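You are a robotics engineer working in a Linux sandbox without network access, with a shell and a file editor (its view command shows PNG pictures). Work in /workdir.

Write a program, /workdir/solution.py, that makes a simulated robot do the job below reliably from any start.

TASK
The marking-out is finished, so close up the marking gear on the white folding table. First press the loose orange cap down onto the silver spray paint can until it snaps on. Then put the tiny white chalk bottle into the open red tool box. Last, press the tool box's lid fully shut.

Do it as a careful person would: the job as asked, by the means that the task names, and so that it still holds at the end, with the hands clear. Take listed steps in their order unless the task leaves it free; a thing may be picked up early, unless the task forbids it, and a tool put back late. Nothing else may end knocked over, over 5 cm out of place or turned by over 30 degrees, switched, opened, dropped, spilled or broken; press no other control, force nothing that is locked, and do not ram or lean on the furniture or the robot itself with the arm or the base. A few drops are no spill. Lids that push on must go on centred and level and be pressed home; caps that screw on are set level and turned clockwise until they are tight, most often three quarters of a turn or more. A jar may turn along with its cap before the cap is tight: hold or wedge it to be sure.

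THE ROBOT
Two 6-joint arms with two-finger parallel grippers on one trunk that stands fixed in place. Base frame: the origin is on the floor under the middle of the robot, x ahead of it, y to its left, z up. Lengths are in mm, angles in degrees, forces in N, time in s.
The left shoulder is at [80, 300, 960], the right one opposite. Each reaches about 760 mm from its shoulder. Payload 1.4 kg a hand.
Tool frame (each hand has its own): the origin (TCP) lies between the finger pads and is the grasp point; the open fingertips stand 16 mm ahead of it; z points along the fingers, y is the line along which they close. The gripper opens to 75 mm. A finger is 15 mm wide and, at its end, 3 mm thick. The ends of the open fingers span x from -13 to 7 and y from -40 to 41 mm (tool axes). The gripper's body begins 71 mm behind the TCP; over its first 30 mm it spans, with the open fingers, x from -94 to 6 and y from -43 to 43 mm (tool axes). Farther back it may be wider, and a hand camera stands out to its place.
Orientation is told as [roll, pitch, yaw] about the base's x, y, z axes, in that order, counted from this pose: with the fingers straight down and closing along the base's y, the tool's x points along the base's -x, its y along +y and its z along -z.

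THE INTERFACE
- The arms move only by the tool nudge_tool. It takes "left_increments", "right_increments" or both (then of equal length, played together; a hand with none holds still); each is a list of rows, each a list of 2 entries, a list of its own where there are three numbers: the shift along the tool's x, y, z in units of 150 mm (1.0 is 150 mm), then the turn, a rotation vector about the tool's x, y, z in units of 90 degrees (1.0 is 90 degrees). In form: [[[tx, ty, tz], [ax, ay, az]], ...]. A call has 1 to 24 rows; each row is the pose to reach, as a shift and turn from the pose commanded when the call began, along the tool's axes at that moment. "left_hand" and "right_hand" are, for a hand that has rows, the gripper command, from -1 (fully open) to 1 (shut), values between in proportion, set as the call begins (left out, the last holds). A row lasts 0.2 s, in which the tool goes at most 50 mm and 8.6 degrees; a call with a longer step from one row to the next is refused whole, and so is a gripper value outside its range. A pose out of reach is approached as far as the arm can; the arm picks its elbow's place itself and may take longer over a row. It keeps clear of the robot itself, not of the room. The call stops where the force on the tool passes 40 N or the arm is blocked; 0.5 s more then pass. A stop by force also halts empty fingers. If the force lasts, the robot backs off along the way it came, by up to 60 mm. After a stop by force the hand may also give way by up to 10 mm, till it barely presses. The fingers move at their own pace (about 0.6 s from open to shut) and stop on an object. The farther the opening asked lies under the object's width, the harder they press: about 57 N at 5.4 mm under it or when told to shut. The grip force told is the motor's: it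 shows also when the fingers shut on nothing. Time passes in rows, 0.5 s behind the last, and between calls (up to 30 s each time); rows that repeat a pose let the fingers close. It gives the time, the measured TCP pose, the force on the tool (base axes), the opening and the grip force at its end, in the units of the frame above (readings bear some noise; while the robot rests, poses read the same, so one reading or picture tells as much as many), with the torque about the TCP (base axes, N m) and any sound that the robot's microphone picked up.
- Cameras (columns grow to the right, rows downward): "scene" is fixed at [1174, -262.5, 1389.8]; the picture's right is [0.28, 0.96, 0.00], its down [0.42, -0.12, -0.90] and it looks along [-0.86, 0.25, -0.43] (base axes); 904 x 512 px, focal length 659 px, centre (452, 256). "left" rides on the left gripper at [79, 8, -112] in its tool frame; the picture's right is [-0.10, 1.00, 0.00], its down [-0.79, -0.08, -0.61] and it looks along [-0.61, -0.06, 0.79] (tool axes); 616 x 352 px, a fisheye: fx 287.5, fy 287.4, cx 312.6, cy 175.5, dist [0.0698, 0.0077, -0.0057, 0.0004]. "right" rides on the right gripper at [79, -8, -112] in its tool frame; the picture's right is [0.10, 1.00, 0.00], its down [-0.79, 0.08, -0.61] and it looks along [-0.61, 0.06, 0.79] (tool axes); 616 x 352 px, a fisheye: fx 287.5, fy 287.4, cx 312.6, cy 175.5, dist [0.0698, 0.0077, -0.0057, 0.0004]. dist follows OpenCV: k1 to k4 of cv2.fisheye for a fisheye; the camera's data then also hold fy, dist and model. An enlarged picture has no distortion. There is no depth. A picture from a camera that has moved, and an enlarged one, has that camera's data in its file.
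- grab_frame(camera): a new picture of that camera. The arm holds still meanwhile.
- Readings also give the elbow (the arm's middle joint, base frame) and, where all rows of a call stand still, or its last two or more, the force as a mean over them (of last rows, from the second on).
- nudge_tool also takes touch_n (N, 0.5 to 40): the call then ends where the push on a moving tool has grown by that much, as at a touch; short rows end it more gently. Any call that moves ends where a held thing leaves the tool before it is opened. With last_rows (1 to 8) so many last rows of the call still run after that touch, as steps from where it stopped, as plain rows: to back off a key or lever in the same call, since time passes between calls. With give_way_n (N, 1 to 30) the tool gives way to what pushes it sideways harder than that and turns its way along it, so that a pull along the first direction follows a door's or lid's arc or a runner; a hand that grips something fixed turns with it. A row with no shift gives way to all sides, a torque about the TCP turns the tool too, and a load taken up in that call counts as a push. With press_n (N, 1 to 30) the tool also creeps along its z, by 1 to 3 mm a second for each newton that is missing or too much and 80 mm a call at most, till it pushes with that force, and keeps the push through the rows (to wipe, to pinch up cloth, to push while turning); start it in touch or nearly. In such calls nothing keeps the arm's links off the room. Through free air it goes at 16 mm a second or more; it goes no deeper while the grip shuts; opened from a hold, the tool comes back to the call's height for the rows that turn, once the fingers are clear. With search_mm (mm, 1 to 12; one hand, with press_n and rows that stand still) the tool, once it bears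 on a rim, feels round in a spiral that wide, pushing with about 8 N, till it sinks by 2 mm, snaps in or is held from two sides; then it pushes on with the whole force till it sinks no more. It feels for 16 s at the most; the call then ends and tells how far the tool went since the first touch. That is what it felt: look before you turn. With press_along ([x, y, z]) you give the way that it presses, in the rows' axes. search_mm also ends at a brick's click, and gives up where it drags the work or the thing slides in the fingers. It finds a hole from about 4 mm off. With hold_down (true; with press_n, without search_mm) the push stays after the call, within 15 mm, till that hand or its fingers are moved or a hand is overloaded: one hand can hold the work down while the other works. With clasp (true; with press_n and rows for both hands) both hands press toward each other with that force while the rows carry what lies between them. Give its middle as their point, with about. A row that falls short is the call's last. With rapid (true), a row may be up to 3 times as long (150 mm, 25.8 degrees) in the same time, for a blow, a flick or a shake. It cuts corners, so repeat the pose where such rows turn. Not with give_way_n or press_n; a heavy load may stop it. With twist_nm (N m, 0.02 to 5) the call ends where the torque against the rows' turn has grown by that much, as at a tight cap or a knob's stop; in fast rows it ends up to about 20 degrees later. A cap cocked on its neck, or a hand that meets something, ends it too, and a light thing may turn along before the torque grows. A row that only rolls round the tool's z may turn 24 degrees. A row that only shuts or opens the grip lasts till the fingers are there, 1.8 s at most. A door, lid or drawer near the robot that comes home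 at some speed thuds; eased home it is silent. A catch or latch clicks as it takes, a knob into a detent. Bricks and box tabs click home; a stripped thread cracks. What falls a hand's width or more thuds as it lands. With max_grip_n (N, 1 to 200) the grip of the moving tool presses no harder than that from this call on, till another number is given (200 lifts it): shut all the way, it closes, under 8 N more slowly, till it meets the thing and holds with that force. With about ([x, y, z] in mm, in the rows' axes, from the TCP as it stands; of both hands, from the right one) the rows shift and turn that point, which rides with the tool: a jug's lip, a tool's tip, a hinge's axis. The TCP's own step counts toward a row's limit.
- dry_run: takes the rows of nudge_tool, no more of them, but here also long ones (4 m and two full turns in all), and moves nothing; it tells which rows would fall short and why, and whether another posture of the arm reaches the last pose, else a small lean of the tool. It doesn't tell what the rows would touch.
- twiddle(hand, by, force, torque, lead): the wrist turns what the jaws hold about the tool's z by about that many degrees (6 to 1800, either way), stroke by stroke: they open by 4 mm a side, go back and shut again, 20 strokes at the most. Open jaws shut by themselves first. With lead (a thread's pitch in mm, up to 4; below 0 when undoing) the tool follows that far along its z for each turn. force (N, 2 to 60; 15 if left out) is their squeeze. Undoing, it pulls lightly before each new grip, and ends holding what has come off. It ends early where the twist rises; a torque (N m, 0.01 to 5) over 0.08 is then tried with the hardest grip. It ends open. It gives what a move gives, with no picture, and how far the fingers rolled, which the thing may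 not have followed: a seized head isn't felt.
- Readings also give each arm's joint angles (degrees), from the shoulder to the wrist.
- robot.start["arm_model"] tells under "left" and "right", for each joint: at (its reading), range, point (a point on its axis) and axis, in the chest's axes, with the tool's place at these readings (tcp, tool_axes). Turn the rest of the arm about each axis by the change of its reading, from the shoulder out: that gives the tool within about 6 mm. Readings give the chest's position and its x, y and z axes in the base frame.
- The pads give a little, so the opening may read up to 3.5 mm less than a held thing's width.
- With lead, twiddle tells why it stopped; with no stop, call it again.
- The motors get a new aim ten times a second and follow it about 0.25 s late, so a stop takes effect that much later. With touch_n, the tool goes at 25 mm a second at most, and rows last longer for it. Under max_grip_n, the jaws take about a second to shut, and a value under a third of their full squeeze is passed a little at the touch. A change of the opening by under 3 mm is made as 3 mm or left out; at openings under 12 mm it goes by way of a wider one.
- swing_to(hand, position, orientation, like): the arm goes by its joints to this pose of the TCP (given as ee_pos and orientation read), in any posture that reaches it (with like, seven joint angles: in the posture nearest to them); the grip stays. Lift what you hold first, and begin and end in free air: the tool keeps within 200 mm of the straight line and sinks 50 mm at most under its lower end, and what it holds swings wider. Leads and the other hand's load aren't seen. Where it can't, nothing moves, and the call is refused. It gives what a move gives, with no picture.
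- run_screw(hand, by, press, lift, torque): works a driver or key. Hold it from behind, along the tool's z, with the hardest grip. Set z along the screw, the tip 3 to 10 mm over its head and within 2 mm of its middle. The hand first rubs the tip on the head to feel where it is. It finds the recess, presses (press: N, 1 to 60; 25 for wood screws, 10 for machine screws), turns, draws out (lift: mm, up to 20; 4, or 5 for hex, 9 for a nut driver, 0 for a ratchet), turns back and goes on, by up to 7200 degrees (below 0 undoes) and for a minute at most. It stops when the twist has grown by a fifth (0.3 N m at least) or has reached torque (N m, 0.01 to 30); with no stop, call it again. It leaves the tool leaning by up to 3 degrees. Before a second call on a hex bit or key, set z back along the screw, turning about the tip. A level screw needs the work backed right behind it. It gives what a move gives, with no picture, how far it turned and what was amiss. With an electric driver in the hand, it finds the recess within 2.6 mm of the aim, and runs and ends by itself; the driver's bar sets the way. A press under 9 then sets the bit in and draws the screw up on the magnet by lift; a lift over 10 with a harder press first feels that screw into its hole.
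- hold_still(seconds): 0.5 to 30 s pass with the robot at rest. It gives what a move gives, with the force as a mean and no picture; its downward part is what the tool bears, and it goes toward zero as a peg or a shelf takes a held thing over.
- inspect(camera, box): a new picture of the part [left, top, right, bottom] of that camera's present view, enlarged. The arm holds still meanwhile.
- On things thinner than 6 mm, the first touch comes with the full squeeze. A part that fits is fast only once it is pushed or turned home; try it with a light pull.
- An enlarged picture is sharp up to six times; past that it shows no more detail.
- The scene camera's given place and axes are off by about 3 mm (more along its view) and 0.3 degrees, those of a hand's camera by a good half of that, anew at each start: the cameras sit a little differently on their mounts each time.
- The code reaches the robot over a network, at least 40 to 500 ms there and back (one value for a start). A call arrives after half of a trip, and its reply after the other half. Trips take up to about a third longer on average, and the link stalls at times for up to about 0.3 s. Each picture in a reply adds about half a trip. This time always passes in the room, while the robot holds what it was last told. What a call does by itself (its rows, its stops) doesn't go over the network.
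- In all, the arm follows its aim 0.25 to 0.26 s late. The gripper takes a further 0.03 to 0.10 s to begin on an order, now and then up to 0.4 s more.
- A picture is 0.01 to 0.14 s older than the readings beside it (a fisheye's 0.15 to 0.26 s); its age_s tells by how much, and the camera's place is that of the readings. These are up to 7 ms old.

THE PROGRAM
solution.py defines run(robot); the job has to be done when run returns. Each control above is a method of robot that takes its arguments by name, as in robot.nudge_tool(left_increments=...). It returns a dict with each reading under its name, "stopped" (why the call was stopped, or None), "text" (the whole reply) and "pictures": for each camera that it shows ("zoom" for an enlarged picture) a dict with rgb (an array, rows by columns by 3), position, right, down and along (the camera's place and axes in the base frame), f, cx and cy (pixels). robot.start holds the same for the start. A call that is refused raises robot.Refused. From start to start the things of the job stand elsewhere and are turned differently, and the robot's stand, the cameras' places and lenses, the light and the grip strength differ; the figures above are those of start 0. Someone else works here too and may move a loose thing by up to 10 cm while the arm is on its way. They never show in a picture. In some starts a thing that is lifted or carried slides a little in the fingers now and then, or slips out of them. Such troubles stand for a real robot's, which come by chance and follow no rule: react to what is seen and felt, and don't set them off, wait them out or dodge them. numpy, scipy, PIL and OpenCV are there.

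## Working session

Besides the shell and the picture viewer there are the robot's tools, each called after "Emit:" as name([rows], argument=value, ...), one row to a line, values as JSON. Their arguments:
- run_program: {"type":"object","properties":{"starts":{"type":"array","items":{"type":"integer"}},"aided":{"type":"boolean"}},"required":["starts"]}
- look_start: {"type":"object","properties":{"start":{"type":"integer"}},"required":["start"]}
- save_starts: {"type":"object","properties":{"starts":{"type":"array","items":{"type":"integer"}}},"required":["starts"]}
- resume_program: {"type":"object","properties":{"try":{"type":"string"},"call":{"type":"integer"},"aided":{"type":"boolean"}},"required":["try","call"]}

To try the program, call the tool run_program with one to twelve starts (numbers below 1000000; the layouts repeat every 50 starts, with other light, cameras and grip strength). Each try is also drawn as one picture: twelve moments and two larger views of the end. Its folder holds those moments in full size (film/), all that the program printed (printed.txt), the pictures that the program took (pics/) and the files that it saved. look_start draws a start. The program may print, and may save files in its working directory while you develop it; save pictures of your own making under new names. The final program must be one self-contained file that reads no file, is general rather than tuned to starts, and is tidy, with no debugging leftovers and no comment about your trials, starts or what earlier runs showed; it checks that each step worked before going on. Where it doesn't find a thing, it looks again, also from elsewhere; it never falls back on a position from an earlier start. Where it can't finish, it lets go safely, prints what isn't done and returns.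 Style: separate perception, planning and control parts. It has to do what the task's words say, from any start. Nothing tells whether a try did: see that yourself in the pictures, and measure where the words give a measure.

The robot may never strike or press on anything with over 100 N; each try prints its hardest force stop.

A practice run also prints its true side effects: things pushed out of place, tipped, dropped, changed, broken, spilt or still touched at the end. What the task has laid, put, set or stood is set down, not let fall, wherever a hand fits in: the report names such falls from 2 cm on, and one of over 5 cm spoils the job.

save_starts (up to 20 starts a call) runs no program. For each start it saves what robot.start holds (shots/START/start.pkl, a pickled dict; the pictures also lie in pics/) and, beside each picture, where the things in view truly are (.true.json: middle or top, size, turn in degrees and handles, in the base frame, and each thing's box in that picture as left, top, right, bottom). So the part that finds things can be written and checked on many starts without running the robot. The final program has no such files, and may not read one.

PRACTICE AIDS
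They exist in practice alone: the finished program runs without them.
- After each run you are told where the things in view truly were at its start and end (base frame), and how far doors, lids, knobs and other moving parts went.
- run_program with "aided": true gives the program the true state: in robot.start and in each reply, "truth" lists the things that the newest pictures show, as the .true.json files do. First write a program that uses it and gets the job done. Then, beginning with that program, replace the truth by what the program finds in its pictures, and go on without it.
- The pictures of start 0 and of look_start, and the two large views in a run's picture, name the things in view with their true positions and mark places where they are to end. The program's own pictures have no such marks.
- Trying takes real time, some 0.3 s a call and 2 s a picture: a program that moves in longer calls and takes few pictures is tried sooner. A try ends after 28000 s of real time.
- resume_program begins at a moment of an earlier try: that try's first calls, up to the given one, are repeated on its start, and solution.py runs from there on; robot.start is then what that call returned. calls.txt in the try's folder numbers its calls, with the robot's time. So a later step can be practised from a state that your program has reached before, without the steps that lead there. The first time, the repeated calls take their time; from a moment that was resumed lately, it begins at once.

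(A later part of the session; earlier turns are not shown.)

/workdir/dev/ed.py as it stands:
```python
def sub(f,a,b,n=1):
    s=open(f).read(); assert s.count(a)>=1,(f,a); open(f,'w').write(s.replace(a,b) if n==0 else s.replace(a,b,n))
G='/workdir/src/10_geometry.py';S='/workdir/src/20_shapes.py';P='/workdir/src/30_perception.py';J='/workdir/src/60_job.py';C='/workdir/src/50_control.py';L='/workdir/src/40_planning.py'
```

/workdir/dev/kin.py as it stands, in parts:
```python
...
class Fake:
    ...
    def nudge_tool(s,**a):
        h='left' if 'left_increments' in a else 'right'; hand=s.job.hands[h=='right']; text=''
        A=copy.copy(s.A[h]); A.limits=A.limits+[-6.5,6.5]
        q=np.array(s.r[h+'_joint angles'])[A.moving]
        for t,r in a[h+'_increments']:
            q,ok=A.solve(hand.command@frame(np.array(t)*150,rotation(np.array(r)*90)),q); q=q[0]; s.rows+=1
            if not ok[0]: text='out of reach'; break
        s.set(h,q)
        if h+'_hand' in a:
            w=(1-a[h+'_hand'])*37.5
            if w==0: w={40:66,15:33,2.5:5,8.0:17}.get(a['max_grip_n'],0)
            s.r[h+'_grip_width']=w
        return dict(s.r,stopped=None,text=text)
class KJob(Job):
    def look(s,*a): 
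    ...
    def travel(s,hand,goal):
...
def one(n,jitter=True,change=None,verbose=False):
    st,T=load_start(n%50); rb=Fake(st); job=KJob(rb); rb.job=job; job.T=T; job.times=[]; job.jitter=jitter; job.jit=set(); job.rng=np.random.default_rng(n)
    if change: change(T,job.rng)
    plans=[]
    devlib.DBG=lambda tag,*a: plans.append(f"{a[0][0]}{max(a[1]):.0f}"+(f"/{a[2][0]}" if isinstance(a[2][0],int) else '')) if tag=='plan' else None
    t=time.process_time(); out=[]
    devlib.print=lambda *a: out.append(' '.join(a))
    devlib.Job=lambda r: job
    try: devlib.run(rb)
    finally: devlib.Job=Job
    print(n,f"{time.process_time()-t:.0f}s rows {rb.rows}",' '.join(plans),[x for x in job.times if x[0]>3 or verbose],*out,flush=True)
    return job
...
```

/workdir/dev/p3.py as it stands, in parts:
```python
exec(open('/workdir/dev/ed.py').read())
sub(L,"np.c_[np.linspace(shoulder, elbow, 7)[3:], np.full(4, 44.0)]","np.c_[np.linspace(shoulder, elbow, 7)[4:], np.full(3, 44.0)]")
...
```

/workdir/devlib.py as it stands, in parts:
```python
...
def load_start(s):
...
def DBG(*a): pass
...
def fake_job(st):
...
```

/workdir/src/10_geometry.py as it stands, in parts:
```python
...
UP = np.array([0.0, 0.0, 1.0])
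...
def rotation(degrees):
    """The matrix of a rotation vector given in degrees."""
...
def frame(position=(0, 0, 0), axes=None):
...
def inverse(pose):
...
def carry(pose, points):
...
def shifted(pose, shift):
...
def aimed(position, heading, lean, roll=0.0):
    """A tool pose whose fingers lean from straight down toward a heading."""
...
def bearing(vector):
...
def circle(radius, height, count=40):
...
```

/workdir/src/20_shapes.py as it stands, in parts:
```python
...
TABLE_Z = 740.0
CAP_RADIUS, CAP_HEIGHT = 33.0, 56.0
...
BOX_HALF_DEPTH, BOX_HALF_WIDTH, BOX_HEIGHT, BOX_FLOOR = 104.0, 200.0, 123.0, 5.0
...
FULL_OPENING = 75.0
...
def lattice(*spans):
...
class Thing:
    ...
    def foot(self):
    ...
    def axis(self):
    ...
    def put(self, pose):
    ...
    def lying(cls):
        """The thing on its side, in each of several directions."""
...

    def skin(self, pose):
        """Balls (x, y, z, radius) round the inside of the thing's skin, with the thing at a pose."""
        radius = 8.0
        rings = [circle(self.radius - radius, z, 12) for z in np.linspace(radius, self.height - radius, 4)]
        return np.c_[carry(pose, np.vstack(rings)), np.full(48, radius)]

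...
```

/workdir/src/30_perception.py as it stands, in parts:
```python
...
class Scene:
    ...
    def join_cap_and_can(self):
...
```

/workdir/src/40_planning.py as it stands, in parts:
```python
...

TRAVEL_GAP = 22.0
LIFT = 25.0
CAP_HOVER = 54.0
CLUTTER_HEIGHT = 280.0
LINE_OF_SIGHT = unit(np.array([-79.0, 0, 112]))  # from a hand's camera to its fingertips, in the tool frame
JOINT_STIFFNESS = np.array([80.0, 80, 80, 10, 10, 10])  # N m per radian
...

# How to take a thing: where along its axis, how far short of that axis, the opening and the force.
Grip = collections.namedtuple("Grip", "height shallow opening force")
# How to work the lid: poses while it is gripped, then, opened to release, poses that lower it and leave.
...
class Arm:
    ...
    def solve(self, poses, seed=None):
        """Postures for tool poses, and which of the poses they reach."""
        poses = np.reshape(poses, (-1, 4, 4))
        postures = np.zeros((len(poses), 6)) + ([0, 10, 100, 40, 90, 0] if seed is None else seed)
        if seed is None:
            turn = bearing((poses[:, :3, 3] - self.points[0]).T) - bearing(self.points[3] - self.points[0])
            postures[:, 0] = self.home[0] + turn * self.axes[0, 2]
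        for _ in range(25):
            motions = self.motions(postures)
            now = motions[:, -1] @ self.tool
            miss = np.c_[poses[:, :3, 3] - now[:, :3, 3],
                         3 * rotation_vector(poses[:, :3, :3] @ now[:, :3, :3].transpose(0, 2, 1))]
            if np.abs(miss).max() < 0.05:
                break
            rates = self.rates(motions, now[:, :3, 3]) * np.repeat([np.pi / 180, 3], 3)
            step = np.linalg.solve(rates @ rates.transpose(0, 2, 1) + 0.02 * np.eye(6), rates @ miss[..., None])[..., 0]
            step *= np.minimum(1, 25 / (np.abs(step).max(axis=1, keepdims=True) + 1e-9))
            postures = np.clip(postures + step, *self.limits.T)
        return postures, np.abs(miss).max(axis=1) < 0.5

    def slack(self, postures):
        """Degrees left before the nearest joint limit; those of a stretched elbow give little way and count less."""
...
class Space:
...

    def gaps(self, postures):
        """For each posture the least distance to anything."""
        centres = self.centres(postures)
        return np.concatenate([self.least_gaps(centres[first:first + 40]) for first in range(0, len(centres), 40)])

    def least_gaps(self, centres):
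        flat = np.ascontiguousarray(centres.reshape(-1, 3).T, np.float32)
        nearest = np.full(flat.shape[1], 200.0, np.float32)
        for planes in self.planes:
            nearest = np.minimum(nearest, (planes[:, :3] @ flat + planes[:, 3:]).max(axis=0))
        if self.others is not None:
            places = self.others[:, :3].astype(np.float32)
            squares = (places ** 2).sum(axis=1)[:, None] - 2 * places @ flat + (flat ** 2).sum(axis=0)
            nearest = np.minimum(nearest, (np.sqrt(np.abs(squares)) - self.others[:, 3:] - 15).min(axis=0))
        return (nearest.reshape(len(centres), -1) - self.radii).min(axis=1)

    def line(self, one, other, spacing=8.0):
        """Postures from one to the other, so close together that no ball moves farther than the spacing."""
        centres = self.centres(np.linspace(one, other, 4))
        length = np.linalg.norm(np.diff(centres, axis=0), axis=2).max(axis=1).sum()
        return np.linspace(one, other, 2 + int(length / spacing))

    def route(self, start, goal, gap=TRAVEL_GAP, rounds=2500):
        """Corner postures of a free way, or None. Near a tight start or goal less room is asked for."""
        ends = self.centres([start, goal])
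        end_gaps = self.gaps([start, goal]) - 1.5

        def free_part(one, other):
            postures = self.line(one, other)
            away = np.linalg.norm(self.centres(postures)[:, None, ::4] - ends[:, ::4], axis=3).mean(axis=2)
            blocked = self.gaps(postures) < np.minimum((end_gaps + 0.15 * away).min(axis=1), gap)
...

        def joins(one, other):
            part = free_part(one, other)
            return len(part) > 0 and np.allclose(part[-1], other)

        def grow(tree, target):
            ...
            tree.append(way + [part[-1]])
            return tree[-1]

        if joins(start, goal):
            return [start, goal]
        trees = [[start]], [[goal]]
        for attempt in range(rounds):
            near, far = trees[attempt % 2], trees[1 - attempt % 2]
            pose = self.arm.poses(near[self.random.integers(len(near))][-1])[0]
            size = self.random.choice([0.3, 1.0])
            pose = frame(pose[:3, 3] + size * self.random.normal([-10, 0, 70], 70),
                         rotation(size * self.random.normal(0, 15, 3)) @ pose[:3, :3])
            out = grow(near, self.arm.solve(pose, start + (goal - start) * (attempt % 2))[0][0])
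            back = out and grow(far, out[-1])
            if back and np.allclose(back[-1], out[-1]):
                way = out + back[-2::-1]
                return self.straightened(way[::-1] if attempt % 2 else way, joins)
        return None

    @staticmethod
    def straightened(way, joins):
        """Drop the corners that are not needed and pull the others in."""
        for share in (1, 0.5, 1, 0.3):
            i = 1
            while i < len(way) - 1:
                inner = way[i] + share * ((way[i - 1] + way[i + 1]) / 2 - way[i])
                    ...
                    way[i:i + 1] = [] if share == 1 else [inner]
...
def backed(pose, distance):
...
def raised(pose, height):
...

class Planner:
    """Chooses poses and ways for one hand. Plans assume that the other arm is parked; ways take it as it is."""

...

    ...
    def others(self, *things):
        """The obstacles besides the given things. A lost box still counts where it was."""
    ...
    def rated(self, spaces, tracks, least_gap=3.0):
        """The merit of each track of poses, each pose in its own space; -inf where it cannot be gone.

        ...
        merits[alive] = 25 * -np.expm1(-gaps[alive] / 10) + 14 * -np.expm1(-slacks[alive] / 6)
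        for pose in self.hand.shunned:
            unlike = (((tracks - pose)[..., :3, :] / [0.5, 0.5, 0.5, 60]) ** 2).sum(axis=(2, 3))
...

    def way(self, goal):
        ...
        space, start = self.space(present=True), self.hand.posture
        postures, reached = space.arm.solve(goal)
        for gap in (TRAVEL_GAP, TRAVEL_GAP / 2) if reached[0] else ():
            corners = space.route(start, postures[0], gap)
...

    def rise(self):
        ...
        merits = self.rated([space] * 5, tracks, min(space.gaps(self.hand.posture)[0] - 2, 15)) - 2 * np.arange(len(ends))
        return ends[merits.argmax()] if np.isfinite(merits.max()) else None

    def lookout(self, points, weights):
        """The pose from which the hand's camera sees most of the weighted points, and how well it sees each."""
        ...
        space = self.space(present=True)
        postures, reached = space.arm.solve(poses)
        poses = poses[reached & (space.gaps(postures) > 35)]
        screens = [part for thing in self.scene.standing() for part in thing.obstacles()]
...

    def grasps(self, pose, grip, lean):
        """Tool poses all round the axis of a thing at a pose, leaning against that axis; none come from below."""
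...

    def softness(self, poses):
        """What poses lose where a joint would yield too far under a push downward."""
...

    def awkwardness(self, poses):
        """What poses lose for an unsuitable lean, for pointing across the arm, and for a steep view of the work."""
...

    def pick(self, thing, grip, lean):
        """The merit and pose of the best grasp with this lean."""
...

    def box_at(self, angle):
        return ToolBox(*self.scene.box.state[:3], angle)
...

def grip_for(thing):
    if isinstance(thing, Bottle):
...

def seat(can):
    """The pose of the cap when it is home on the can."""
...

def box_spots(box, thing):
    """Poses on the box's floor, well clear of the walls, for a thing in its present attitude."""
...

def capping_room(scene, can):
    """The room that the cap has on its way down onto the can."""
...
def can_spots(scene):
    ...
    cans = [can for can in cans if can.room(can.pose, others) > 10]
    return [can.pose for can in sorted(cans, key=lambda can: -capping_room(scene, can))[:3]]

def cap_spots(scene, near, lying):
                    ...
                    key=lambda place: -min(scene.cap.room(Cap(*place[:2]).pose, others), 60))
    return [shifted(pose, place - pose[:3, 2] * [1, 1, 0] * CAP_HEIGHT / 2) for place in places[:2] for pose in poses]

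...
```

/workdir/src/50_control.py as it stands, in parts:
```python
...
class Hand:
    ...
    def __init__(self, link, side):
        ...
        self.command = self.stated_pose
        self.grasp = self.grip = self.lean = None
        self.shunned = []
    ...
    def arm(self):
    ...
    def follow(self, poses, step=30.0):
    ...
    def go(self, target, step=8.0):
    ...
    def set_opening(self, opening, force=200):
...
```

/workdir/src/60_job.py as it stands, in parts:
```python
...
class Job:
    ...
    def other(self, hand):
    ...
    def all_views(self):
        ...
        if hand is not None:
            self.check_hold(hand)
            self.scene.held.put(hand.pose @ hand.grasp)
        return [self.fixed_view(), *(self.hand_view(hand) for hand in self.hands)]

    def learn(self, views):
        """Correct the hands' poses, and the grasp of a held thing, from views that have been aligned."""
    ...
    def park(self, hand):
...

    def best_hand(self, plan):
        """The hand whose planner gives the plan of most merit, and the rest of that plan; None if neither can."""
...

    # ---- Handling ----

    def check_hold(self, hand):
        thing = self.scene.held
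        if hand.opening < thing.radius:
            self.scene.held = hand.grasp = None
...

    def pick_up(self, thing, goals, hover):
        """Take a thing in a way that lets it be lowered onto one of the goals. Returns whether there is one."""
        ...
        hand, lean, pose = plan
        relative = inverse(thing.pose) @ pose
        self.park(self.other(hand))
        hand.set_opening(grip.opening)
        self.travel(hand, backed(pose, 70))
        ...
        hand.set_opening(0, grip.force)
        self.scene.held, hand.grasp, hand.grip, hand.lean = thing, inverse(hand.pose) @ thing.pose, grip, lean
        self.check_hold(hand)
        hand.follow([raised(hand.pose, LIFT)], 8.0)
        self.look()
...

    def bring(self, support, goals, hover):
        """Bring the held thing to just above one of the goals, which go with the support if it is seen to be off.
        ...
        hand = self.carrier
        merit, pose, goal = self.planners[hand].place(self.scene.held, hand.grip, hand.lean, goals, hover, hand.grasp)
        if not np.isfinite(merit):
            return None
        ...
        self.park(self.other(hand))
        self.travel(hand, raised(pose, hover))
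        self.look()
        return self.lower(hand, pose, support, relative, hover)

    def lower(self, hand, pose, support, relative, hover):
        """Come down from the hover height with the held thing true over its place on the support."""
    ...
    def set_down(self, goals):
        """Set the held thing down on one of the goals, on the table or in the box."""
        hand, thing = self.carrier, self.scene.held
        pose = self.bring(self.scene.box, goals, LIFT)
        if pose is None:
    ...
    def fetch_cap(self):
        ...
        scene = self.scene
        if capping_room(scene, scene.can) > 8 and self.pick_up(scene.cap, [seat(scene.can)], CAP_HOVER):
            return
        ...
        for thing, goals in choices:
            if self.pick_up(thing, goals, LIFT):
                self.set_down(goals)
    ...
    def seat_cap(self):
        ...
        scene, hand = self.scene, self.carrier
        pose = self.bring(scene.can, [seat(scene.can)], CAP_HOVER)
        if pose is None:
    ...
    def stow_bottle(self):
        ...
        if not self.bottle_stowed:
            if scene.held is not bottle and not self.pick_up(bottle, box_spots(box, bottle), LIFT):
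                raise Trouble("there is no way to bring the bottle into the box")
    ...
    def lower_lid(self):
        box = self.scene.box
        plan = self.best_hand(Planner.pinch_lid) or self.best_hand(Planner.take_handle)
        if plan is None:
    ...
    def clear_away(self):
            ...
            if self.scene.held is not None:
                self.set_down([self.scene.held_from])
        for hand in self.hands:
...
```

```bash
cd /workdir && cp -r src src_v3 && cat > /tmp/ed1.py <<'E'
exec(open('/workdir/dev/ed.py').read())
s=open(L).read()
def cut(s,a,b,new):
    i=s.index(a); j=s.index(b,i); return s[:i]+new+s[j:]
s=s.replace('''CAP_HOVER = 54.0
''','''CAP_HOVER = 54.0
GOOD, HOPELESS = 20.0, -200.0  # merits of a plan: one that needs no bettering, and below which it cannot be done
''')
s=s.replace('''"""Postures for tool poses, and which of the poses they reach."""''','''"""Postures for tool poses, and by how much each falls short of its pose: 0 if it reaches it."""''')
s=s.replace('''        return postures, np.abs(miss).max(axis=1) < 0.5
''','''        return postures, np.maximum(np.abs(miss).max(axis=1) - 0.5, 0)
''')
s=cut(s,'''    def gaps(self, postures):''','''    def line(self''','''    def gaps(self, postures):
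        """For each posture the least distance to anything."""
        centres = self.centres(postures)
        return np.concatenate([self.ball_gaps(centres[first:first + 40]).min(axis=1)
                               for first in range(0, len(centres), 40)])

    def ball_gaps(self, centres):
        flat = np.ascontiguousarray(centres.reshape(-1, 3).T, np.float32)
        nearest = np.full(flat.shape[1], 200.0, np.float32)
        for planes in self.planes:
            nearest = np.minimum(nearest, (planes[:, :3] @ flat + planes[:, 3:]).max(axis=0))
        if self.others is not None:
            places = self.others[:, :3].astype(np.float32)
            squares = (places ** 2).sum(axis=1)[:, None] - 2 * places @ flat + (flat ** 2).sum(axis=0)
            nearest = np.minimum(nearest, (np.sqrt(np.abs(squares)) - self.others[:, 3:] - 15).min(axis=0))
        return nearest.reshape(len(centres), -1) - self.radii

''')
s=cut(s,'''    def route(self''','''        def joins(one''','''    def route(self, start, goal, gap, rounds=1200):
        """Corner postures of a free way, or None. Near a tight start or goal less room is asked for."""
        ends = self.centres([start, goal])
        end_gaps = self.gaps([start, goal])[:, None] - 1.5

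        def free_part(one, other):
            postures = self.line(one, other)
            for first in range(0, len(postures), 12):
                centres = self.centres(postures[first:first + 12])
                asked = (end_gaps + 0.15 * np.linalg.norm(centres[:, None] - ends, axis=3)).min(axis=1)
                blocked = (self.ball_gaps(centres) < np.minimum(asked, gap)).any(axis=1)
                if blocked.any():
                    return postures[:first + blocked.argmax()]
            return postures

''')
s=cut(s,'''            pose = self.arm.poses(near[''','''            back = out and''','''            out = grow(near, self.somewhere_near(near[self.random.integers(len(near))][-1]))
''')
s=s.replace('''    @staticmethod
    def straightened''','''    def somewhere_near(self, posture):
        """A posture picked at random: the joints turned, or the tool moved, mostly upward."""
        size = self.random.choice([0.3, 1.0])
        if self.random.random() < 0.5:
            return np.clip(posture + size * self.random.normal(0, [10, 15, 20, 30, 20, 20]), *self.arm.limits.T)
        pose = self.arm.poses(posture)[0]
        pose = frame(pose[:3, 3] + size * self.random.normal([-10, 0, 70], 70),
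                     rotation(size * self.random.normal(0, 15, 3)) @ pose[:3, :3])
        return self.arm.solve(pose, posture)[0][0]

    @staticmethod
    def straightened''')
s=s.replace('''class Planner:
''','''def lifted(pose):
    """Where the hand goes with a thing that it has just gripped."""
    return raised(backed(pose, 15), 15)


def retreated(pose, thing):
    """Where the hand goes when it has let go of a thing."""
    return backed(pose, thing.radius + 27)


def bettered(rate, options, play, rounds=8):
    """The best merit and option: of those given, and, until one is good, of ever closer variants of the best."""
    random = np.random.default_rng(0)
    for share in 0.8 ** np.arange(rounds):
        merits = rate(options)
        best = options[np.argsort(-merits)[:12]]
        if merits.max() > GOOD:
            break
        options = np.vstack([best, np.repeat(best, 10, axis=0) + random.normal(0, share * play, (10 * len(best), len(play)))])
    return merits.max(), best[0]


class Goals:
    """Poses at which a thing may be set down, and the height from which it is lowered onto them."""

    play = np.array([0, 6.0])

    def __init__(self, poses, hover=LIFT):
        self.poses, self.hover = np.reshape(poses, (-1, 4, 4)), hover

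    def options(self):
        """Rows that each stand for a way to set the thing down: a pose's number, and a spin about its axis."""
        return np.pad(lattice((0, len(self.poses) - 1, len(self.poses)), (0, 345, 24)), ((0, 0), (0, len(self.play) - 2)))

    def chosen(self, options):
        """The thing's pose for each of the options, and what that costs in merit."""
        poses = self.poses[options[:, 0].astype(int)]
        poses[:, :3, :3] = poses[:, :3, :3] @ rotation(np.outer(options[:, 1], UP))
        return poses, np.zeros(len(poses))


class BoxFloor(Goals):
    """Anywhere on the box's floor. Where room is short, the thing may be let go leaning, or a little above it."""

    play = np.array([0, 8.0, 18, 18, 6, 6, 7])

    def __init__(self, box, thing):
        middles = carry(box.pose, lattice((-50, 50, 3), (-130, 130, 5), (BOX_FLOOR, BOX_FLOOR, 1)))
        poses = [one.pose for one in thing.lying()[::2]] if thing.on_its_side else [type(thing)(0, 0).pose]
        super().__init__([shifted(pose, middle - TABLE_Z * UP - pose[:3, 2] * [1, 1, 0] * thing.height / 2)
                          for middle in middles for pose in poses])
        self.box, self.thing = box, thing

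    def chosen(self, options):
        poses, _ = super().chosen(options)
        shifts, leans = (np.c_[options[:, first:first + 2], np.zeros(len(poses))] for first in (2, 4))
        heights = np.minimum(np.abs(options[:, 6]), 35)
        middles = poses[:, :3, 3] + poses[:, :3, 2] * self.thing.height / 2 + shifts
        poses[:, :3, :3] = rotation(leans) @ poses[:, :3, :3]
        extents = self.thing.extents(poses[:, :3, 2] @ self.box.pose[:3, :3])
        middles[:, 2] = TABLE_Z + BOX_FLOOR + extents[:, 2] + heights
        poses[:, :3, 3] = middles - poses[:, :3, 2] * self.thing.height / 2
        reaches = np.abs(carry(inverse(self.box.pose), middles)) + extents
        excess = (reaches[:, :2] - [BOX_HALF_DEPTH - 14, BOX_HALF_WIDTH - 14]).max(axis=1)
        return poses, (0.2 * np.linalg.norm(leans, axis=1) + 0.15 * heights + np.maximum(heights - 12, 0)
                       + (excess > 0) * (excess - 2 * HOPELESS))


class Planner:
''')
s=cut(s,'''        """The merit of each track of poses''','''        for pose in self.hand.shunned''','''        """The merit of each track of poses, each pose in its own space; the more hopeless the more is amiss.

        Room and slack in the joints count for it, and nearness to a pose that has given trouble against it.
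        """
        tracks = np.asarray(tracks)
        gaps, slacks, merits = np.full((3, len(tracks)), 40.0)
        alive, postures = np.arange(len(tracks)), None
        for index, space in enumerate(spaces):
            if len(alive):
                postures, misses = space.arm.solve(tracks[alive, index], postures)
                gaps[alive] = np.minimum(gaps[alive], space.gaps(postures))
                slacks[alive] = np.minimum(slacks[alive], space.arm.slack(postures))
                amiss = misses + np.maximum(least_gap - gaps[alive], 0)
                merits[alive] = HOPELESS - amiss - 5 * (len(spaces) - index)
                alive, postures = alive[amiss == 0], postures[amiss == 0]
        merits[alive] = 25 * -np.expm1(-gaps[alive] / 10) + 14 * -np.expm1(-slacks[alive] / 6)
''')
s=s.replace('''        postures, reached = space.arm.solve(goal)
        for gap in (TRAVEL_GAP, TRAVEL_GAP / 2) if reached[0] else ():''','''        postures, misses = space.arm.solve(goal)
        for gap in () if misses[0] else TRAVEL_GAPS:''')
s=s.replace('TRAVEL_GAP = 22.0','TRAVEL_GAPS = 22.0, 12.0, 6.0')
s=s.replace('''return ends[merits.argmax()] if np.isfinite(merits.max()) else None''','''return ends[merits.argmax()] if merits.max() > HOPELESS else None''')
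s=s.replace('''        postures, reached = space.arm.solve(poses)
        poses = poses[reached & (space''','''        postures, misses = space.arm.solve(poses)
        poses = poses[(misses == 0) & (space''')
s=cut(s,'''    def grasps(self''','''    def softness''','')
s=cut(s,'''    def pick(self''','''    def box_at''','''    def picks(self, thing, grip):
        """Merits and poses of grasps round a thing's axis: the best for each lean against that axis, best first."""
        first = bearing(thing.axis) if thing.on_its_side else 0.0
        options = lattice((first, first + 355, 72), (-170, 180, 36))
        poses = backed(thing.pose @ np.array([aimed([0, 0, grip.height], *option) for option in options]), grip.shallow)
        leans, poses = options[handy(poses), 1], poses[handy(poses)]
        tracks = np.stack([poses, backed(poses, 35), backed(poses, 70), lifted(poses)], axis=1)
        merits = self.rated([self.space(self.others(thing), grip.opening)] * 4, tracks) - self.awkwardness(poses)
        order = np.argsort(-merits)
        return [(merits[i], poses[i]) for i in order[np.sort(np.unique(leans[order], return_index=True)[1])]]

    def place(self, thing, grip, grasp, goals):
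        """The merit, tool pose and goal of the best way to lower a thing, held with a grasp, and let go of it."""
        spaces = [self.space(self.others(thing), grip.opening)] * 4

        def rate(options):
            resting, costs = goals.chosen(options)
            poses = resting @ inverse(grasp)
            tracks = [poses, raised(poses, goals.hover / 2), raised(poses, goals.hover), retreated(poses, thing)]
            merits = self.rated(spaces, np.stack(tracks, axis=1)) - self.awkwardness(poses) - costs
            return merits - self.softness(poses) if goals.hover == CAP_HOVER else merits

        options = goals.options()
        options = options[handy(goals.chosen(options)[0] @ inverse(grasp))]
        if not len(options):
            return HOPELESS, None, None
        merit, option = bettered(rate, options, goals.play)
        goal = goals.chosen(option[None])[0][0]
        return merit, goal @ inverse(grasp), goal

    def transfer(self, thing, grip, goals):
        """The merit, grip and grasp pose of the best way to take a thing to one of the goals."""
        best = HOPELESS, grip, None
        for merit, pose in self.picks(thing, grip):
            if merit > best[0]:
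                merit = min(merit, self.place(thing, grip, inverse(pose) @ thing.pose, goals)[0])
                best = (merit, grip, pose) if merit > best[0] else best
        return best

''')
s=cut(s,'''def grip_for(thing)''','''def seat(can)''','''def handy(poses):
    """Which tool poses close their fingers about level, and do not come from below."""
    slants = np.abs(poses[:, 2, 1])
    return (poses[:, 2, 2] < 0.1) & (slants < slants.min(initial=1) + 0.15)


def grips_for(thing):
    """The ways to take a thing, the surest first."""
    if isinstance(thing, Bottle):
        return [Grip(36, 9, 55, 15)] if thing.on_its_side else [Grip(42, 0, 55, 15), Grip(68, 7, 44, 15)]
    return [Grip(38 if isinstance(thing, Cap) else 135, 0, FULL_OPENING, 40)]


''')
s=cut(s,'''def box_spots(box''','''def capping_room''','')
s=s.replace('''    return [can.pose for can in sorted(cans, key=lambda can: -capping_room(scene, can))[:3]]''','''    return Goals([can.pose for can in sorted(cans, key=lambda can: -capping_room(scene, can))[:3]])''')
s=s.replace('''    return [shifted(pose, place - pose[:3, 2] * [1, 1, 0] * CAP_HEIGHT / 2) for place in places[:2] for pose in poses]''','''    return Goals([shifted(pose, place - pose[:3, 2] * [1, 1, 0] * CAP_HEIGHT / 2) for place in places[:2] for pose in poses])''')
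open(L,'w').write(s)
sub(S,'''    def skin(self, pose):''','''    def extents(self, axes):
        """How far the thing reaches from its middle along x, y and z, for each of the directions of its axis."""
        return np.abs(axes) * self.height / 2 + self.radius * np.sqrt(np.maximum(1 - axes ** 2, 0))

    def skin(self, pose):''')
sub(C,'self.grasp = self.grip = self.lean = None','self.grasp = self.grip = None')
s=open(J).read()
s=cut(s,'''    def best_hand(self''','''    # ---- Handling''','''    def best_hand(self, *plans):
        """The hand whose planner gives the plan of most merit, and the rest of that plan; None if neither can.

        Further kinds of plan are tried only as long as none has been good.
        """
        most, best = HOPELESS, None
        for plan in plans:
            for hand, planner in self.planners.items() if most < GOOD else ():
                merit, *rest = plan(planner)
                DBG("plan", hand.side, [round(float(merit), 1)], rest)
                if merit > most:
                    most, best = merit, (hand, *rest)
        return best

''')
s=cut(s,'''    def pick_up(self''','''        relative = inverse(thing.pose) @ pose
        self.park(self.other(hand))
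        hand.set_opening(grip''','''    def pick_up(self, thing, goals):
        """Take a thing in a way that lets it be lowered onto one of the goals. Returns whether there is one."""
        plan = self.best_hand(*(functools.partial(Planner.transfer, thing=thing, grip=grip, goals=goals)
                                for grip in grips_for(thing)))
        if plan is None:
            return False
        hand, grip, pose = plan
''')
s=s.replace('''        self.scene.held, hand.grasp, hand.grip, hand.lean = thing, inverse(hand.pose) @ thing.pose, grip, lean''','''        self.scene.held, hand.grasp, hand.grip = thing, inverse(hand.pose) @ thing.pose, grip''')
s=s.replace('hand.follow([raised(hand.pose, LIFT)], 8.0)','hand.follow([lifted(hand.pose)], 8.0)')
s=s.replace('def bring(self, support, goals, hover):','def bring(self, support, goals):')
s=s.replace('''self.planners[hand].place(self.scene.held, hand.grip, hand.lean, goals, hover, hand.grasp)
        if not np.isfinite(merit):''','''self.planners[hand].place(self.scene.held, hand.grip, hand.grasp, goals)
        DBG("place", round(merit, 1), goal)
        if merit <= HOPELESS:''')
s=s.replace('''        self.travel(hand, raised(pose, hover))
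        self.look()
        return self.lower(hand, pose, support, relative, hover)''','''        self.travel(hand, raised(pose, goals.hover))
        self.look()
        return self.lower(hand, pose, support, relative, goals.hover)''')
s=s.replace('''        self.check_hold(hand)
        self.scene.held.put(hand.pose @ hand.grasp)
        self.scene.held = hand.grasp = None
        hand.set_opening(hand.grip.opening)
        hand.follow([backed(hand.pose, 60)], 10.0)''','''        self.check_hold(hand)
        thing = self.scene.held.put(hand.pose @ hand.grasp)
        self.scene.held = hand.grasp = None
        hand.set_opening(hand.grip.opening)
        hand.follow([retreated(hand.pose, thing)], 10.0)''')
s=s.replace('self.bring(self.scene.box, goals, LIFT)','self.bring(self.scene.box, goals)')
s=s.replace('self.pick_up(scene.cap, [seat(scene.can)], CAP_HOVER)','self.pick_up(scene.cap, Goals(seat(scene.can), CAP_HOVER))')
s=s.replace('self.pick_up(thing, goals, LIFT)','self.pick_up(thing, goals)')
s=s.replace('self.bring(scene.can, [seat(scene.can)], CAP_HOVER)','self.bring(scene.can, Goals(seat(scene.can), CAP_HOVER))')
s=s.replace('self.pick_up(bottle, box_spots(box, bottle), LIFT)','self.pick_up(bottle, BoxFloor(box, bottle))').replace('box_spots(box, bottle)','BoxFloor(box, bottle)')
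s=s.replace('self.set_down([self.scene.held_from])','self.set_down(Goals(self.scene.held_from))')
s=s.replace('self.best_hand(Planner.pinch_lid) or self.best_hand(Planner.take_handle)','self.best_hand(Planner.pinch_lid, Planner.take_handle)')
s=s.replace('''        if hand.opening < thing.radius:''','''        if hand.opening < 0.8 * thing.radius:''')
open(J,'w').write(s)
sub('/workdir/dev/kin.py','''            if not ok[0]: text''','''            if ok[0]>0: text''')
sub('/workdir/dev/kin.py','''(f"/{a[2][0]}" if isinstance(a[2][0],int) else '')) if tag=='plan' else None''','''(f"/h{a[2][0].height}" if isinstance(a[2][0],Grip) else '')) if tag=='plan' else plans.append(f"P{a[0]:.0f}"+('' if a[1] is None else f"(z{a[1][2,3]-740:.0f},t{np.degrees(np.arccos(min(a[1][2,2],1))):.0f})")) if tag=='place' else None''')
E
python /tmp/ed1.py && OMP_NUM_THREADS=1 timeout 550 python dev/kin.py 0 9 2
```

```text
0 7s rows 326 l20/h38 r19/h38 P23(z166,t0) l24/h42 r30/h42 P30(z5,t0) l-231 r34 l34 r37 []
9 21s rows 219 l29/h135 r27/h135 P30(z0,t0) l30/h38 r28/h38 P28(z166,t0) l-200/h42 r-200/h42 l-200/h68 r-200/h68 l-200/h42 r-200/h42 l-200/h68 r-200/h68 l-200/h42 r-200/h42 l-200/h68 r-200/h68 l-200/h42 r-200/h42 l-200/h68 r-200/h68 l-200/h42 r-200/h42 l-200/h68 r-200/h68 l-200/h42 r-200/h42 l-200/h68 r-200/h68 [] cap_can: the can had to be set down elsewhere first stow_bottle: there is no way to bring the bottle into the box stow_bottle: there is no way to bring the bottle into the box stow_bottle: there is no way to bring the bottle into the box stow_bottle: there is no way to bring the bottle into the box stow_bottle: there is no way to bring the bottle into the box stow_bottle: there is no way to bring the bottle into the box Stopped: it went wrong too often. Not done: put the chalk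 bottle into the tool box; press the lid shut.
2 15s rows 317 l16/h135 r16/h135 P22(z0,t0) l18/h135 r16/h135 P18(z0,t0) l25/h38 r-200/h38 P22(z166,t0) l-200/h42 r-200/h42 l-200/h68 r-200/h68 l-200/h42 r-200/h42 l-200/h68 r-200/h68 l-200/h42 r-200/h42 l-200/h68 r-200/h68 l-200/h42 r-200/h42 l-200/h68 r-200/h68 l-200/h42 r-200/h42 l-200/h68 r-200/h68 l-200/h42 r-200/h42 l-200/h68 r-200/h68 [] cap_can: the can had to be set down elsewhere first cap_can: the can had to be set down elsewhere first stow_bottle: there is no way to bring the bottle into the box stow_bottle: there is no way to bring the bottle into the box stow_bottle: there is no way to bring the bottle into the box stow_bottle: there is no way to bring the bottle into the box stow_bottle: there is no way to bring the bottle into the box stow_bottle: there is no way to bring the bottle into the box Stopped: it went wrong too often. Not done: put the chalk bottle into the tool box; press the lid shut.
```

```bash
cd /workdir && cat > /tmp/e6.py <<'E'
import sys; sys.path.insert(0,'/workdir'); sys.path.insert(0,'/workdir/dev')
from devlib import *
import devlib
for n,dx in ((9,0),(2,-50)):
    st,T=load_start(n); job=fake_job(st); sc=job.scene
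    for t in sc.things: t.state=T[t.name].state.copy()
    sc.lost=set(); sc.can.state[0]-=35; sc.join_cap_and_can()
    for hand,pl in job.planners.items():
        grip=grips_for(sc.bottle)[1]; G=BoxFloor(sc.box,sc.bottle)
        for m,pose in pl.picks(sc.bottle,grip)[:8]:
            g=inverse(pose)@sc.bottle.pose
            t=time.process_time(); mm,p,goal=pl.place(sc.bottle,grip,g,G)
            sp=pl.space(pl.others(sc.bottle),grip.opening)
            tr=[p,raised(p,12),raised(p,25),retreated(p,sc.bottle)]; q,ms=sp.arm.solve(tr)
            print(n,hand.side,'pick',round(m),'lean',round(np.degrees(np.arctan2(-g[0,2],-g[2,2]))),'place',round(mm),carry(inverse(sc.box.pose),p[:3,3]).round(),'hd',round(bearing(p[:3,2])),'tilt',round(np.degrees(np.arccos(min(1,goal[2,2])))),sp.gaps(q).round(),ms.round(),round(time.process_time()-t,1))
E
OMP_NUM_THREADS=1 python /tmp/e6.py
```

```text
9 left pick 24 lean 60 place -236 [  36. -129.   87.] hd -76 tilt 2 [-4. -4. -4. -3.] [0. 0. 0. 0.] 0.3
9 left pick 15 lean -30 place -249 [  62. -166.   81.] hd -60 tilt 19 [ -9. -14. -11.  -8.] [0. 0. 0. 0.] 0.3
9 left pick 15 lean 50 place -237 [  32. -172.   80.] hd -49 tilt 6 [ -8.  -8.  -7. -10.] [0. 0. 0. 0.] 0.2
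9 left pick 14 lean 70 place -241 [ -13. -161.   86.] hd -48 tilt 10 [-8. -8. -8. -4.] [0. 0. 0. 0.] 0.3
9 left pick -230 lean 30 place -238 [  34. -169.   81.] hd -50 tilt 22 [-8. -8. -8.  2.] [0. 0. 0. 0.] 0.3
9 left pick -231 lean 20 place -243 [  63. -170.   87.] hd -69 tilt 16 [-12. -12. -17. -10.] [ 0.  4. 26.  0.] 0.3
9 left pick -231 lean 40 place -238 [  50. -167.   83.] hd -49 tilt 20 [ -7.  -7.  -7. -13.] [0. 0. 0. 0.] 0.2
9 left pick -232 lean 10 place -261 [  73. -159.   93.] hd -39 tilt 15 [-30. -20. -15.  -8.] [0. 0. 0. 0.] 0.3
9 right pick 31 lean 50 place -222 [ -2. 122.  87.] hd 69 tilt 1 [  5.   7.   7. -24.] [0. 0. 4. 0.] 0.3
9 right pick 31 lean 60 place -224 [ 12. 113.  86.] hd 77 tilt 8 [  3.   3.   3. -31.] [0. 0. 4. 0.] 0.3
9 right pick 25 lean 40 place -222 [  2. 125.  84.] hd 69 tilt 7 [  4.   4.   4. -21.] [0. 0. 4. 0.] 0.3
9 right pick 24 lean 70 place -231 [-45. 123.  86.] hd 51 tilt 18 [ 2.  3.  4. -9.] [0. 0. 0. 0.] 0.3
9 right pick -226 lean 30 place -231 [ 44. 141.  84.] hd 73 tilt 9 [ -1.  -1.  -0. -24.] [0. 0. 0. 0.] 0.3
9 right pick -233 lean -40 place -250 [61. 54. 90.] hd 91 tilt 11 [ -8.  -8.  -8. -34.] [ 0.  0.  5. 27.] 0.3
9 right pick -233 lean 20 place -234 [ 34. 151.  92.] hd 66 tilt 15 [ -2.  -2.  -2. -25.] [0. 0. 0. 0.] 0.3
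9 right pick -235 lean -60 place -249 [49. 52. 91.] hd 85 tilt 12 [ -6.  -6.  -6. -33.] [0. 0. 0. 0.] 0.3
2 left pick -218 lean 70 place 17 [  21. -113.   79.] hd -87 tilt 27 [11. 12. 12. 15.] [0. 0. 0. 0.] 0.4
2 left pick -234 lean 60 place 21 [  16. -120.   93.] hd -80 tilt 14 [14. 15. 16. 16.] [0. 0. 0. 0.] 0.4
2 left pick -240 lean 80 place -228 [-55. -37.  77.] hd -78 tilt 8 [  5.   6.   6. -10.] [0. 0. 0. 0.] 0.3
2 left pick -242 lean -10 place -1 [  41. -119.   98.] hd -8 tilt 13 [ 3.  5.  7. 20.] [0. 0. 0. 0.] 0.3
2 left pick -244 lean 50 place 21 [  33. -111.   85.] hd -85 tilt 3 [10. 12. 12. 14.] [0. 0. 0. 0.] 0.3
2 left pick -246 lean -20 place -237 [  51. -121.   94.] hd -40 tilt 18 [ 2.  5.  6. 14.] [0. 0. 0. 0.] 0.3
2 left pick -246 lean -60 place -245 [ 39. -50.  86.] hd -99 tilt 15 [ -2.  -2.  -2. -19.] [0. 0. 0. 0.] 0.2
2 left pick -247 lean -30 place -238 [ 28. -63.  90.] hd -96 tilt 3 [1. 2. 2. 9.] [ 0.  0. 10.  0.] 0.3
2 right pick -218 lean 70 place -233 [49. 94. 87.] hd 97 tilt 25 [3. 3. 9. 2.] [0. 0. 0. 0.] 0.3
2 right pick -233 lean 60 place 12 [-56. 110.  94.] hd 57 tilt 18 [6. 8. 8. 8.] [0. 0. 0. 0.] 0.3
2 right pick -237 lean -60 place -252 [43. 54. 86.] hd 93 tilt 28 [ -6.  -5.  -5. -18.] [0. 0. 0. 0.] 0.2
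2 right pick -242 lean 80 place -247 [-57. 142.  78.] hd 39 tilt 8 [-14. -14. -14. -39.] [0. 0. 0. 0.] 0.2
2 right pick -242 lean 50 place 14 [  8. 101.  90.] hd 81 tilt 15 [6. 6. 6. 6.] [0. 0. 0. 0.] 0.3
2 right pick -245 lean -20 place 4 [  4. 139.  94.] hd 45 tilt 25 [ 5.  8.  9. 22.] [0. 0. 0. 0.] 0.3
2 right pick -246 lean -30 place -229 [32. 67. 97.] hd 87 tilt 12 [ 3.  3.  4. -0.] [0. 0. 0. 0.] 0.2
2 right pick -253 lean -70 place -257 [55.  4. 77.] hd -39 tilt 1 [-21. -23. -26. -58.] [0. 0. 0. 0.] 0.3
```

```bash
cd /workdir && cat > /tmp/e7.py <<'E'
import sys; sys.path.insert(0,'/workdir'); sys.path.insert(0,'/workdir/dev')
from devlib import *
import devlib
for n,dx in ((2,-50),):
    st,T=load_start(n); job=fake_job(st); sc=job.scene
    for t in sc.things: t.state=T[t.name].state.copy()
    sc.lost=set(); sc.can.state[0]-=35; sc.join_cap_and_can()
    for hand,pl in job.planners.items():
      for grip in grips_for(sc.bottle):
        sp=pl.space(pl.others(sc.bottle),grip.opening)
        for m,p in pl.picks(sc.bottle,grip)[:2]:
            tr=[p,backed(p,35),backed(p,70),lifted(p),raised(backed(p,30),5),raised(backed(p,30),0)]; q,ms=sp.arm.solve(tr)
            C=sp.centres(q); G=sp.ball_gaps(C); i=G.argmin(1)
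            print(hand.side,grip.height,round(m),'hd',round(bearing(p[:3,2])),'lean',round(np.degrees(np.arccos(-p[2,2]))),sp.gaps(q).round(),ms.round(),[C[k,j].round().astype(int).tolist() for k,j in enumerate(i)][:4],q[0].round())
E
OMP_NUM_THREADS=1 python /tmp/e7.py
```

```text
left 42 -214 hd 0 lean 60 [ 4. 16.  5.  2. 15. 16.] [0. 0. 0. 0. 0. 0.] [[381, -100, 885], [351, -179, 903], [191, -148, 803], [348, -113, 910]] [ 64.  56.  84.   4. 141.  46.]
left 42 -239 hd -10 lean 50 [-10.  -2.  -1. -13.  -5.  -4.] [0. 0. 0. 0. 0. 0.] [[339, -131, 979], [353, -133, 914], [353, -93, 931], [395, -100, 910]] [ 61.  52.  85.   6. 127.  38.]
left 68 -218 hd -15 lean 70 [ 4. 18.  3. -1. 13. 14.] [0. 0. 0. 0. 0. 0.] [[345, -99, 909], [335, -90, 922], [189, -94, 797], [353, -94, 930]] [ 65.  48. 105. -34. 136.  22.]
left 68 -234 hd -10 lean 60 [ -4.   0.   0. -12.  -5.  -3.] [0. 0. 0. 0. 0. 0.] [[355, -134, 917], [351, -98, 932], [186, -112, 833], [368, -101, 937]] [ 64.  47.  94.  -7. 134.  34.]
right 42 -212 hd 0 lean 60 [ 4. 16.  5.  2. 15. 16.] [0. 0. 0. 0. 0. 0.] [[381, -101, 885], [351, -180, 903], [191, -132, 803], [348, -113, 910]] [ 37.  28. 152. -54. 122.  21.]
right 42 -237 hd 10 lean 50 [-10.  -2.  11. -14.  -4.  -2.] [0. 0. 0. 0. 0. 0.] [[339, -149, 979], [353, -147, 914], [353, -187, 931], [395, -180, 910]] [ 31.  22. 148. -39. 106.  14.]
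right 68 -218 hd -15 lean 70 [ 4. 18.  3. -1. 13. 14.] [0. 0. 0. 0. 0. 0.] [[345, -99, 909], [335, -90, 922], [189, -94, 797], [353, -94, 930]] [ 46.  27. 149. -50. 146.  32.]
right 68 -233 hd 10 lean 60 [-4.  8.  0. -6.  4.  5.] [0. 0. 0. 0. 0. 0.] [[355, -147, 917], [351, -182, 932], [186, -168, 833], [368, -179, 937]] [ 34.  18. 156. -53. 110.  12.]
```

```bash
cd /workdir && cat > /tmp/ed2.py <<'E'
exec(open('/workdir/dev/ed.py').read())
s=open(L).read()
def cut(s,a,b,new):
    i=s.index(a); j=s.index(b,i); return s[:i]+new+s[j:]
s=s.replace('''# How to take a thing: where along its axis, how far short of that axis, the opening and the force.
Grip = collections.namedtuple("Grip", "height shallow opening force")''','''# How to take a thing: where along its axis, how far short of that axis, the opening and the force;
# and how far back and up the hand goes when it has let go.
Grip = collections.namedtuple("Grip", "height shallow opening force back up")''')
s=cut(s,'def lifted(pose)','def bettered','''def retreated(pose, grip):
    return raised(backed(pose, grip.back), grip.up)


''')
s=s.replace('retreated(poses, thing)','retreated(poses, grip)')
s=cut(s,'''        options = lattice((first, first + 355''','''        order = np.argsort(-merits)''','''        spins, leans = first + np.arange(0, 360, 5), np.arange(-180, 180, 5)
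        poses = (np.array([thing.pose @ frame(axes=rotation(spin * UP)) for spin in spins])[:, None]
                 @ [backed(aimed(grip.height * UP, 0, lean), grip.shallow) for lean in leans]).reshape(-1, 4, 4)
        leans, poses = np.tile(leans // 10, len(spins))[handy(poses)], poses[handy(poses)]
        tracks = np.stack([poses, backed(poses, 35), backed(poses, 70)], axis=1)
        merits = self.rated([self.space(self.others(thing), grip.opening)] * 3, tracks) - self.awkwardness(poses)
''')
s=s.replace('''the best for each lean against that axis, best first''','''the best for each span of leans, best first''')
s=s.replace('''    def lookout(self''','''    def lift(self):
        """The pose in which the hand has a gripped thing off the table: straight up, or drawn back from an overhang."""
        start, backs = self.hand.pose, np.arange(0, 40, 12)
        ends = np.array([raised(backed(start, back), LIFT - back / 4 + back * start[2, 2]) for back in backs])
        return ends[self.rated([self.space(present=True)], ends[:, None]).argmax()]

    def lookout(self''')
s=cut(s,'''        return [Grip(36, 9''','''def seat(can)''','''        return ([Grip(36, 9, 55, 15, 44, 0)] if thing.on_its_side else
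                [Grip(42, 0, 55, 15, 44, 0), Grip(68, 7, 44, 15, 0, LIFT)])
    return [Grip(38 if isinstance(thing, Cap) else 135, 0, FULL_OPENING, 40, 60, 0)]


''')
open(L,'w').write(s)
sub(J,'hand.follow([lifted(hand.pose)], 8.0)','hand.follow([self.planners[hand].lift()], 8.0)')
sub(J,'''        thing = self.scene.held.put(hand.pose @ hand.grasp)
''','''        self.scene.held.put(hand.pose @ hand.grasp)
''')
sub(J,'retreated(hand.pose, thing)','retreated(hand.pose, hand.grip)')
E
python /tmp/ed2.py && OMP_NUM_THREADS=1 timeout 550 python -c "
import sys; sys.path.insert(0,'dev')
from kin import *
for n in (0,9,2): one(n,verbose=n>0)"
```

```text
0 9s rows 311 l20/h38 r19/h38 P34(z166,t0) l24/h42 r30/h42 P30(z5,t0) l-231 r34 l34 r37 []
9 34s rows 406 l29/h135 r27/h135 P30(z0,t0) l30/h38 r28/h38 P28(z166,t0) l-200/h42 r-200/h42 l-200/h68 r11/h68 P7(z16,t4) l-887 r-873 l11 r13 l26 r30 [(0.0, 9, 'l', [200, 140, 1010]), (0.0, 7, 'r', [200, -140, 1010]), (0.0, 7, 'r', [260, -325, 1065]), (0.0, 10, 'l', [378, 26, 899]), (0.0, 3, 'l', [404, 4, 902]), (0.0, 11, 'l', [200, 140, 1010]), (0.0, 7, 'r', [200, -140, 1010]), (0.0, 7, 'r', [260, -325, 1065]), (0.0, 15, 'l', [342, 150, 823]), (0.1, 16, 'l', [410, 1, 999]), (0.0, 13, 'l', [260, 325, 1065]), (0.0, 13, 'r', [383, -113, 862]), (12.1, 35, 'r', [616, -158, 852]), (12.5, 34, 'r', [405, -64, 957]), (0.0, 16, 'r', [636, -177, 972]), (0.0, 15, 'r', [260, -325, 1065])] cap_can: the can had to be set down elsewhere first
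2 21s rows 328 l22/h135 r20/h135 P22(z0,t0) l23/h135 r20/h135 P23(z0,t0) l25/h38 r-200/h38 P22(z166,t0) l-200/h42 r-200/h42 l-200/h68 r-200/h68 l-200/h42 r-200/h42 l-200/h68 r-200/h68 l-200/h42 r-200/h42 l-200/h68 r-200/h68 l-200/h42 r-200/h42 l-200/h68 r-200/h68 l-200/h42 r-200/h42 l-200/h68 r-200/h68 l-200/h42 r-200/h42 l-200/h68 r-200/h68 [(0.1, 9, 'l', [200, 140, 1010]), (0.5, 34, 'r', [200, -140, 1010]), (0.0, 7, 'r', [260, -325, 1065]), (0.1, 8, 'l', [288, 56, 915]), (0.0, 7, 'l', [317, 20, 900]), (0.0, 11, 'l', [200, 140, 1010]), (0.0, 7, 'r', [200, -140, 1010]), (0.0, 7, 'r', [260, -325, 1065]), (0.0, 9, 'l', [277, 41, 915]), (0.0, 5, 'l', [316, -14, 900]), (0.0, 9, 'l', [200, 140, 1010]), (0.0, 7, 'r', [200, -140, 1010]), (0.0, 7, 'r', [260, -325, 1065]), (0.2, 16, 'l', [255, 103, 823]), (0.3, 29, 'l', [318, -15, 998]), (0.0, 7, 'l', [200, 140, 1010]), (0.0, 7, 'r', [200, -140, 1010]), (0.0, 1, 'l', [200, 140, 1010]), (0.0, 1, 'r', [200, -140, 1010]), (0.0, 1, 'l', [200, 140, 1010]), (0.0, 1, 'r', [200, -140, 1010]), (0.0, 1, 'l', [200, 140, 1010]), (0.0, 1, 'r', [200, -140, 1010]), (0.0, 1, 'l', [200, 140, 1010]), (0.0, 1, 'r', [200, -140, 1010]), (0.0, 7, 'l', [260, 325, 1065]), (0.0, 7, 'r', [260, -325, 1065])] cap_can: the can had to be set down elsewhere first cap_can: the can had to be set down elsewhere first stow_bottle: there is no way to bring the bottle into the box stow_bottle: there is no way to bring the bottle into the box stow_bottle: there is no way to bring the bottle into the box stow_bottle: there is no way to bring the bottle into the box stow_bottle: there is no way to bring the bottle into the box stow_bottle: there is no way to bring the bottle into the box Stopped: it went wrong too often. Not done: put the chalk bottle into the tool box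; press the lid shut.
```

```bash
cd /workdir && cat > /tmp/e8.py <<'E'
import sys; sys.path.insert(0,'/workdir'); sys.path.insert(0,'/workdir/dev')
from devlib import *
for n in (2,9):
    st,T=load_start(n); job=fake_job(st); sc=job.scene
    for t in sc.things: t.state=T[t.name].state.copy()
    sc.lost=set(); home=sc.can.foot.copy()
    for sh in [np.zeros(3),*circle(42,0,16)]:
        sc.can.state[:2]=(home+sh)[:2]
        room=sc.can.room(sc.can.pose,[sc.box,sc.cap,sc.bottle])
        if room<3: continue
        t=time.process_time()
        m=[round(pl.transfer(sc.cap,grips_for(sc.cap)[0],Goals(seat(sc.can),CAP_HOVER))[0]) for pl in job.planners.values()]
        can=sc.can; th=sc.things; sc.join_cap_and_can()
        b=[round(pl.picks(sc.bottle,grips_for(sc.bottle)[1])[0][0]) for pl in job.planners.values()]
        sc.can=can; sc.things=th
        print(n,sh[:2].round(),'room',round(room),'capping',round(capping_room(sc,sc.can)),m,b,round(time.process_time()-t,1),flush=True)
E
OMP_NUM_THREADS=1 python /tmp/e8.py
```

```text
2 [-16.  39.] room 16 capping -1 [10, 23] [13, 1] 3.2
2 [-16. -39.] room 10 capping 0 [-200, -200] [13, 1] 2.7
2 [ -0. -42.] room 3 capping -9 [-200, -200] [13, 1] 5.0
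9 [-16.  39.] room 10 capping 5 [22, -5] [34, 34] 3.8
9 [-30.  30.] room 12 capping 13 [30, 17] [33, 34] 2.1
9 [-39.  16.] room 16 capping 20 [30, 9] [28, 33] 2.0
9 [-42.   0.] room 25 capping 22 [30, 15] [23, 31] 3.6
9 [-39. -16.] room 10 capping 17 [30, 27] [-225, 29] 3.1
```

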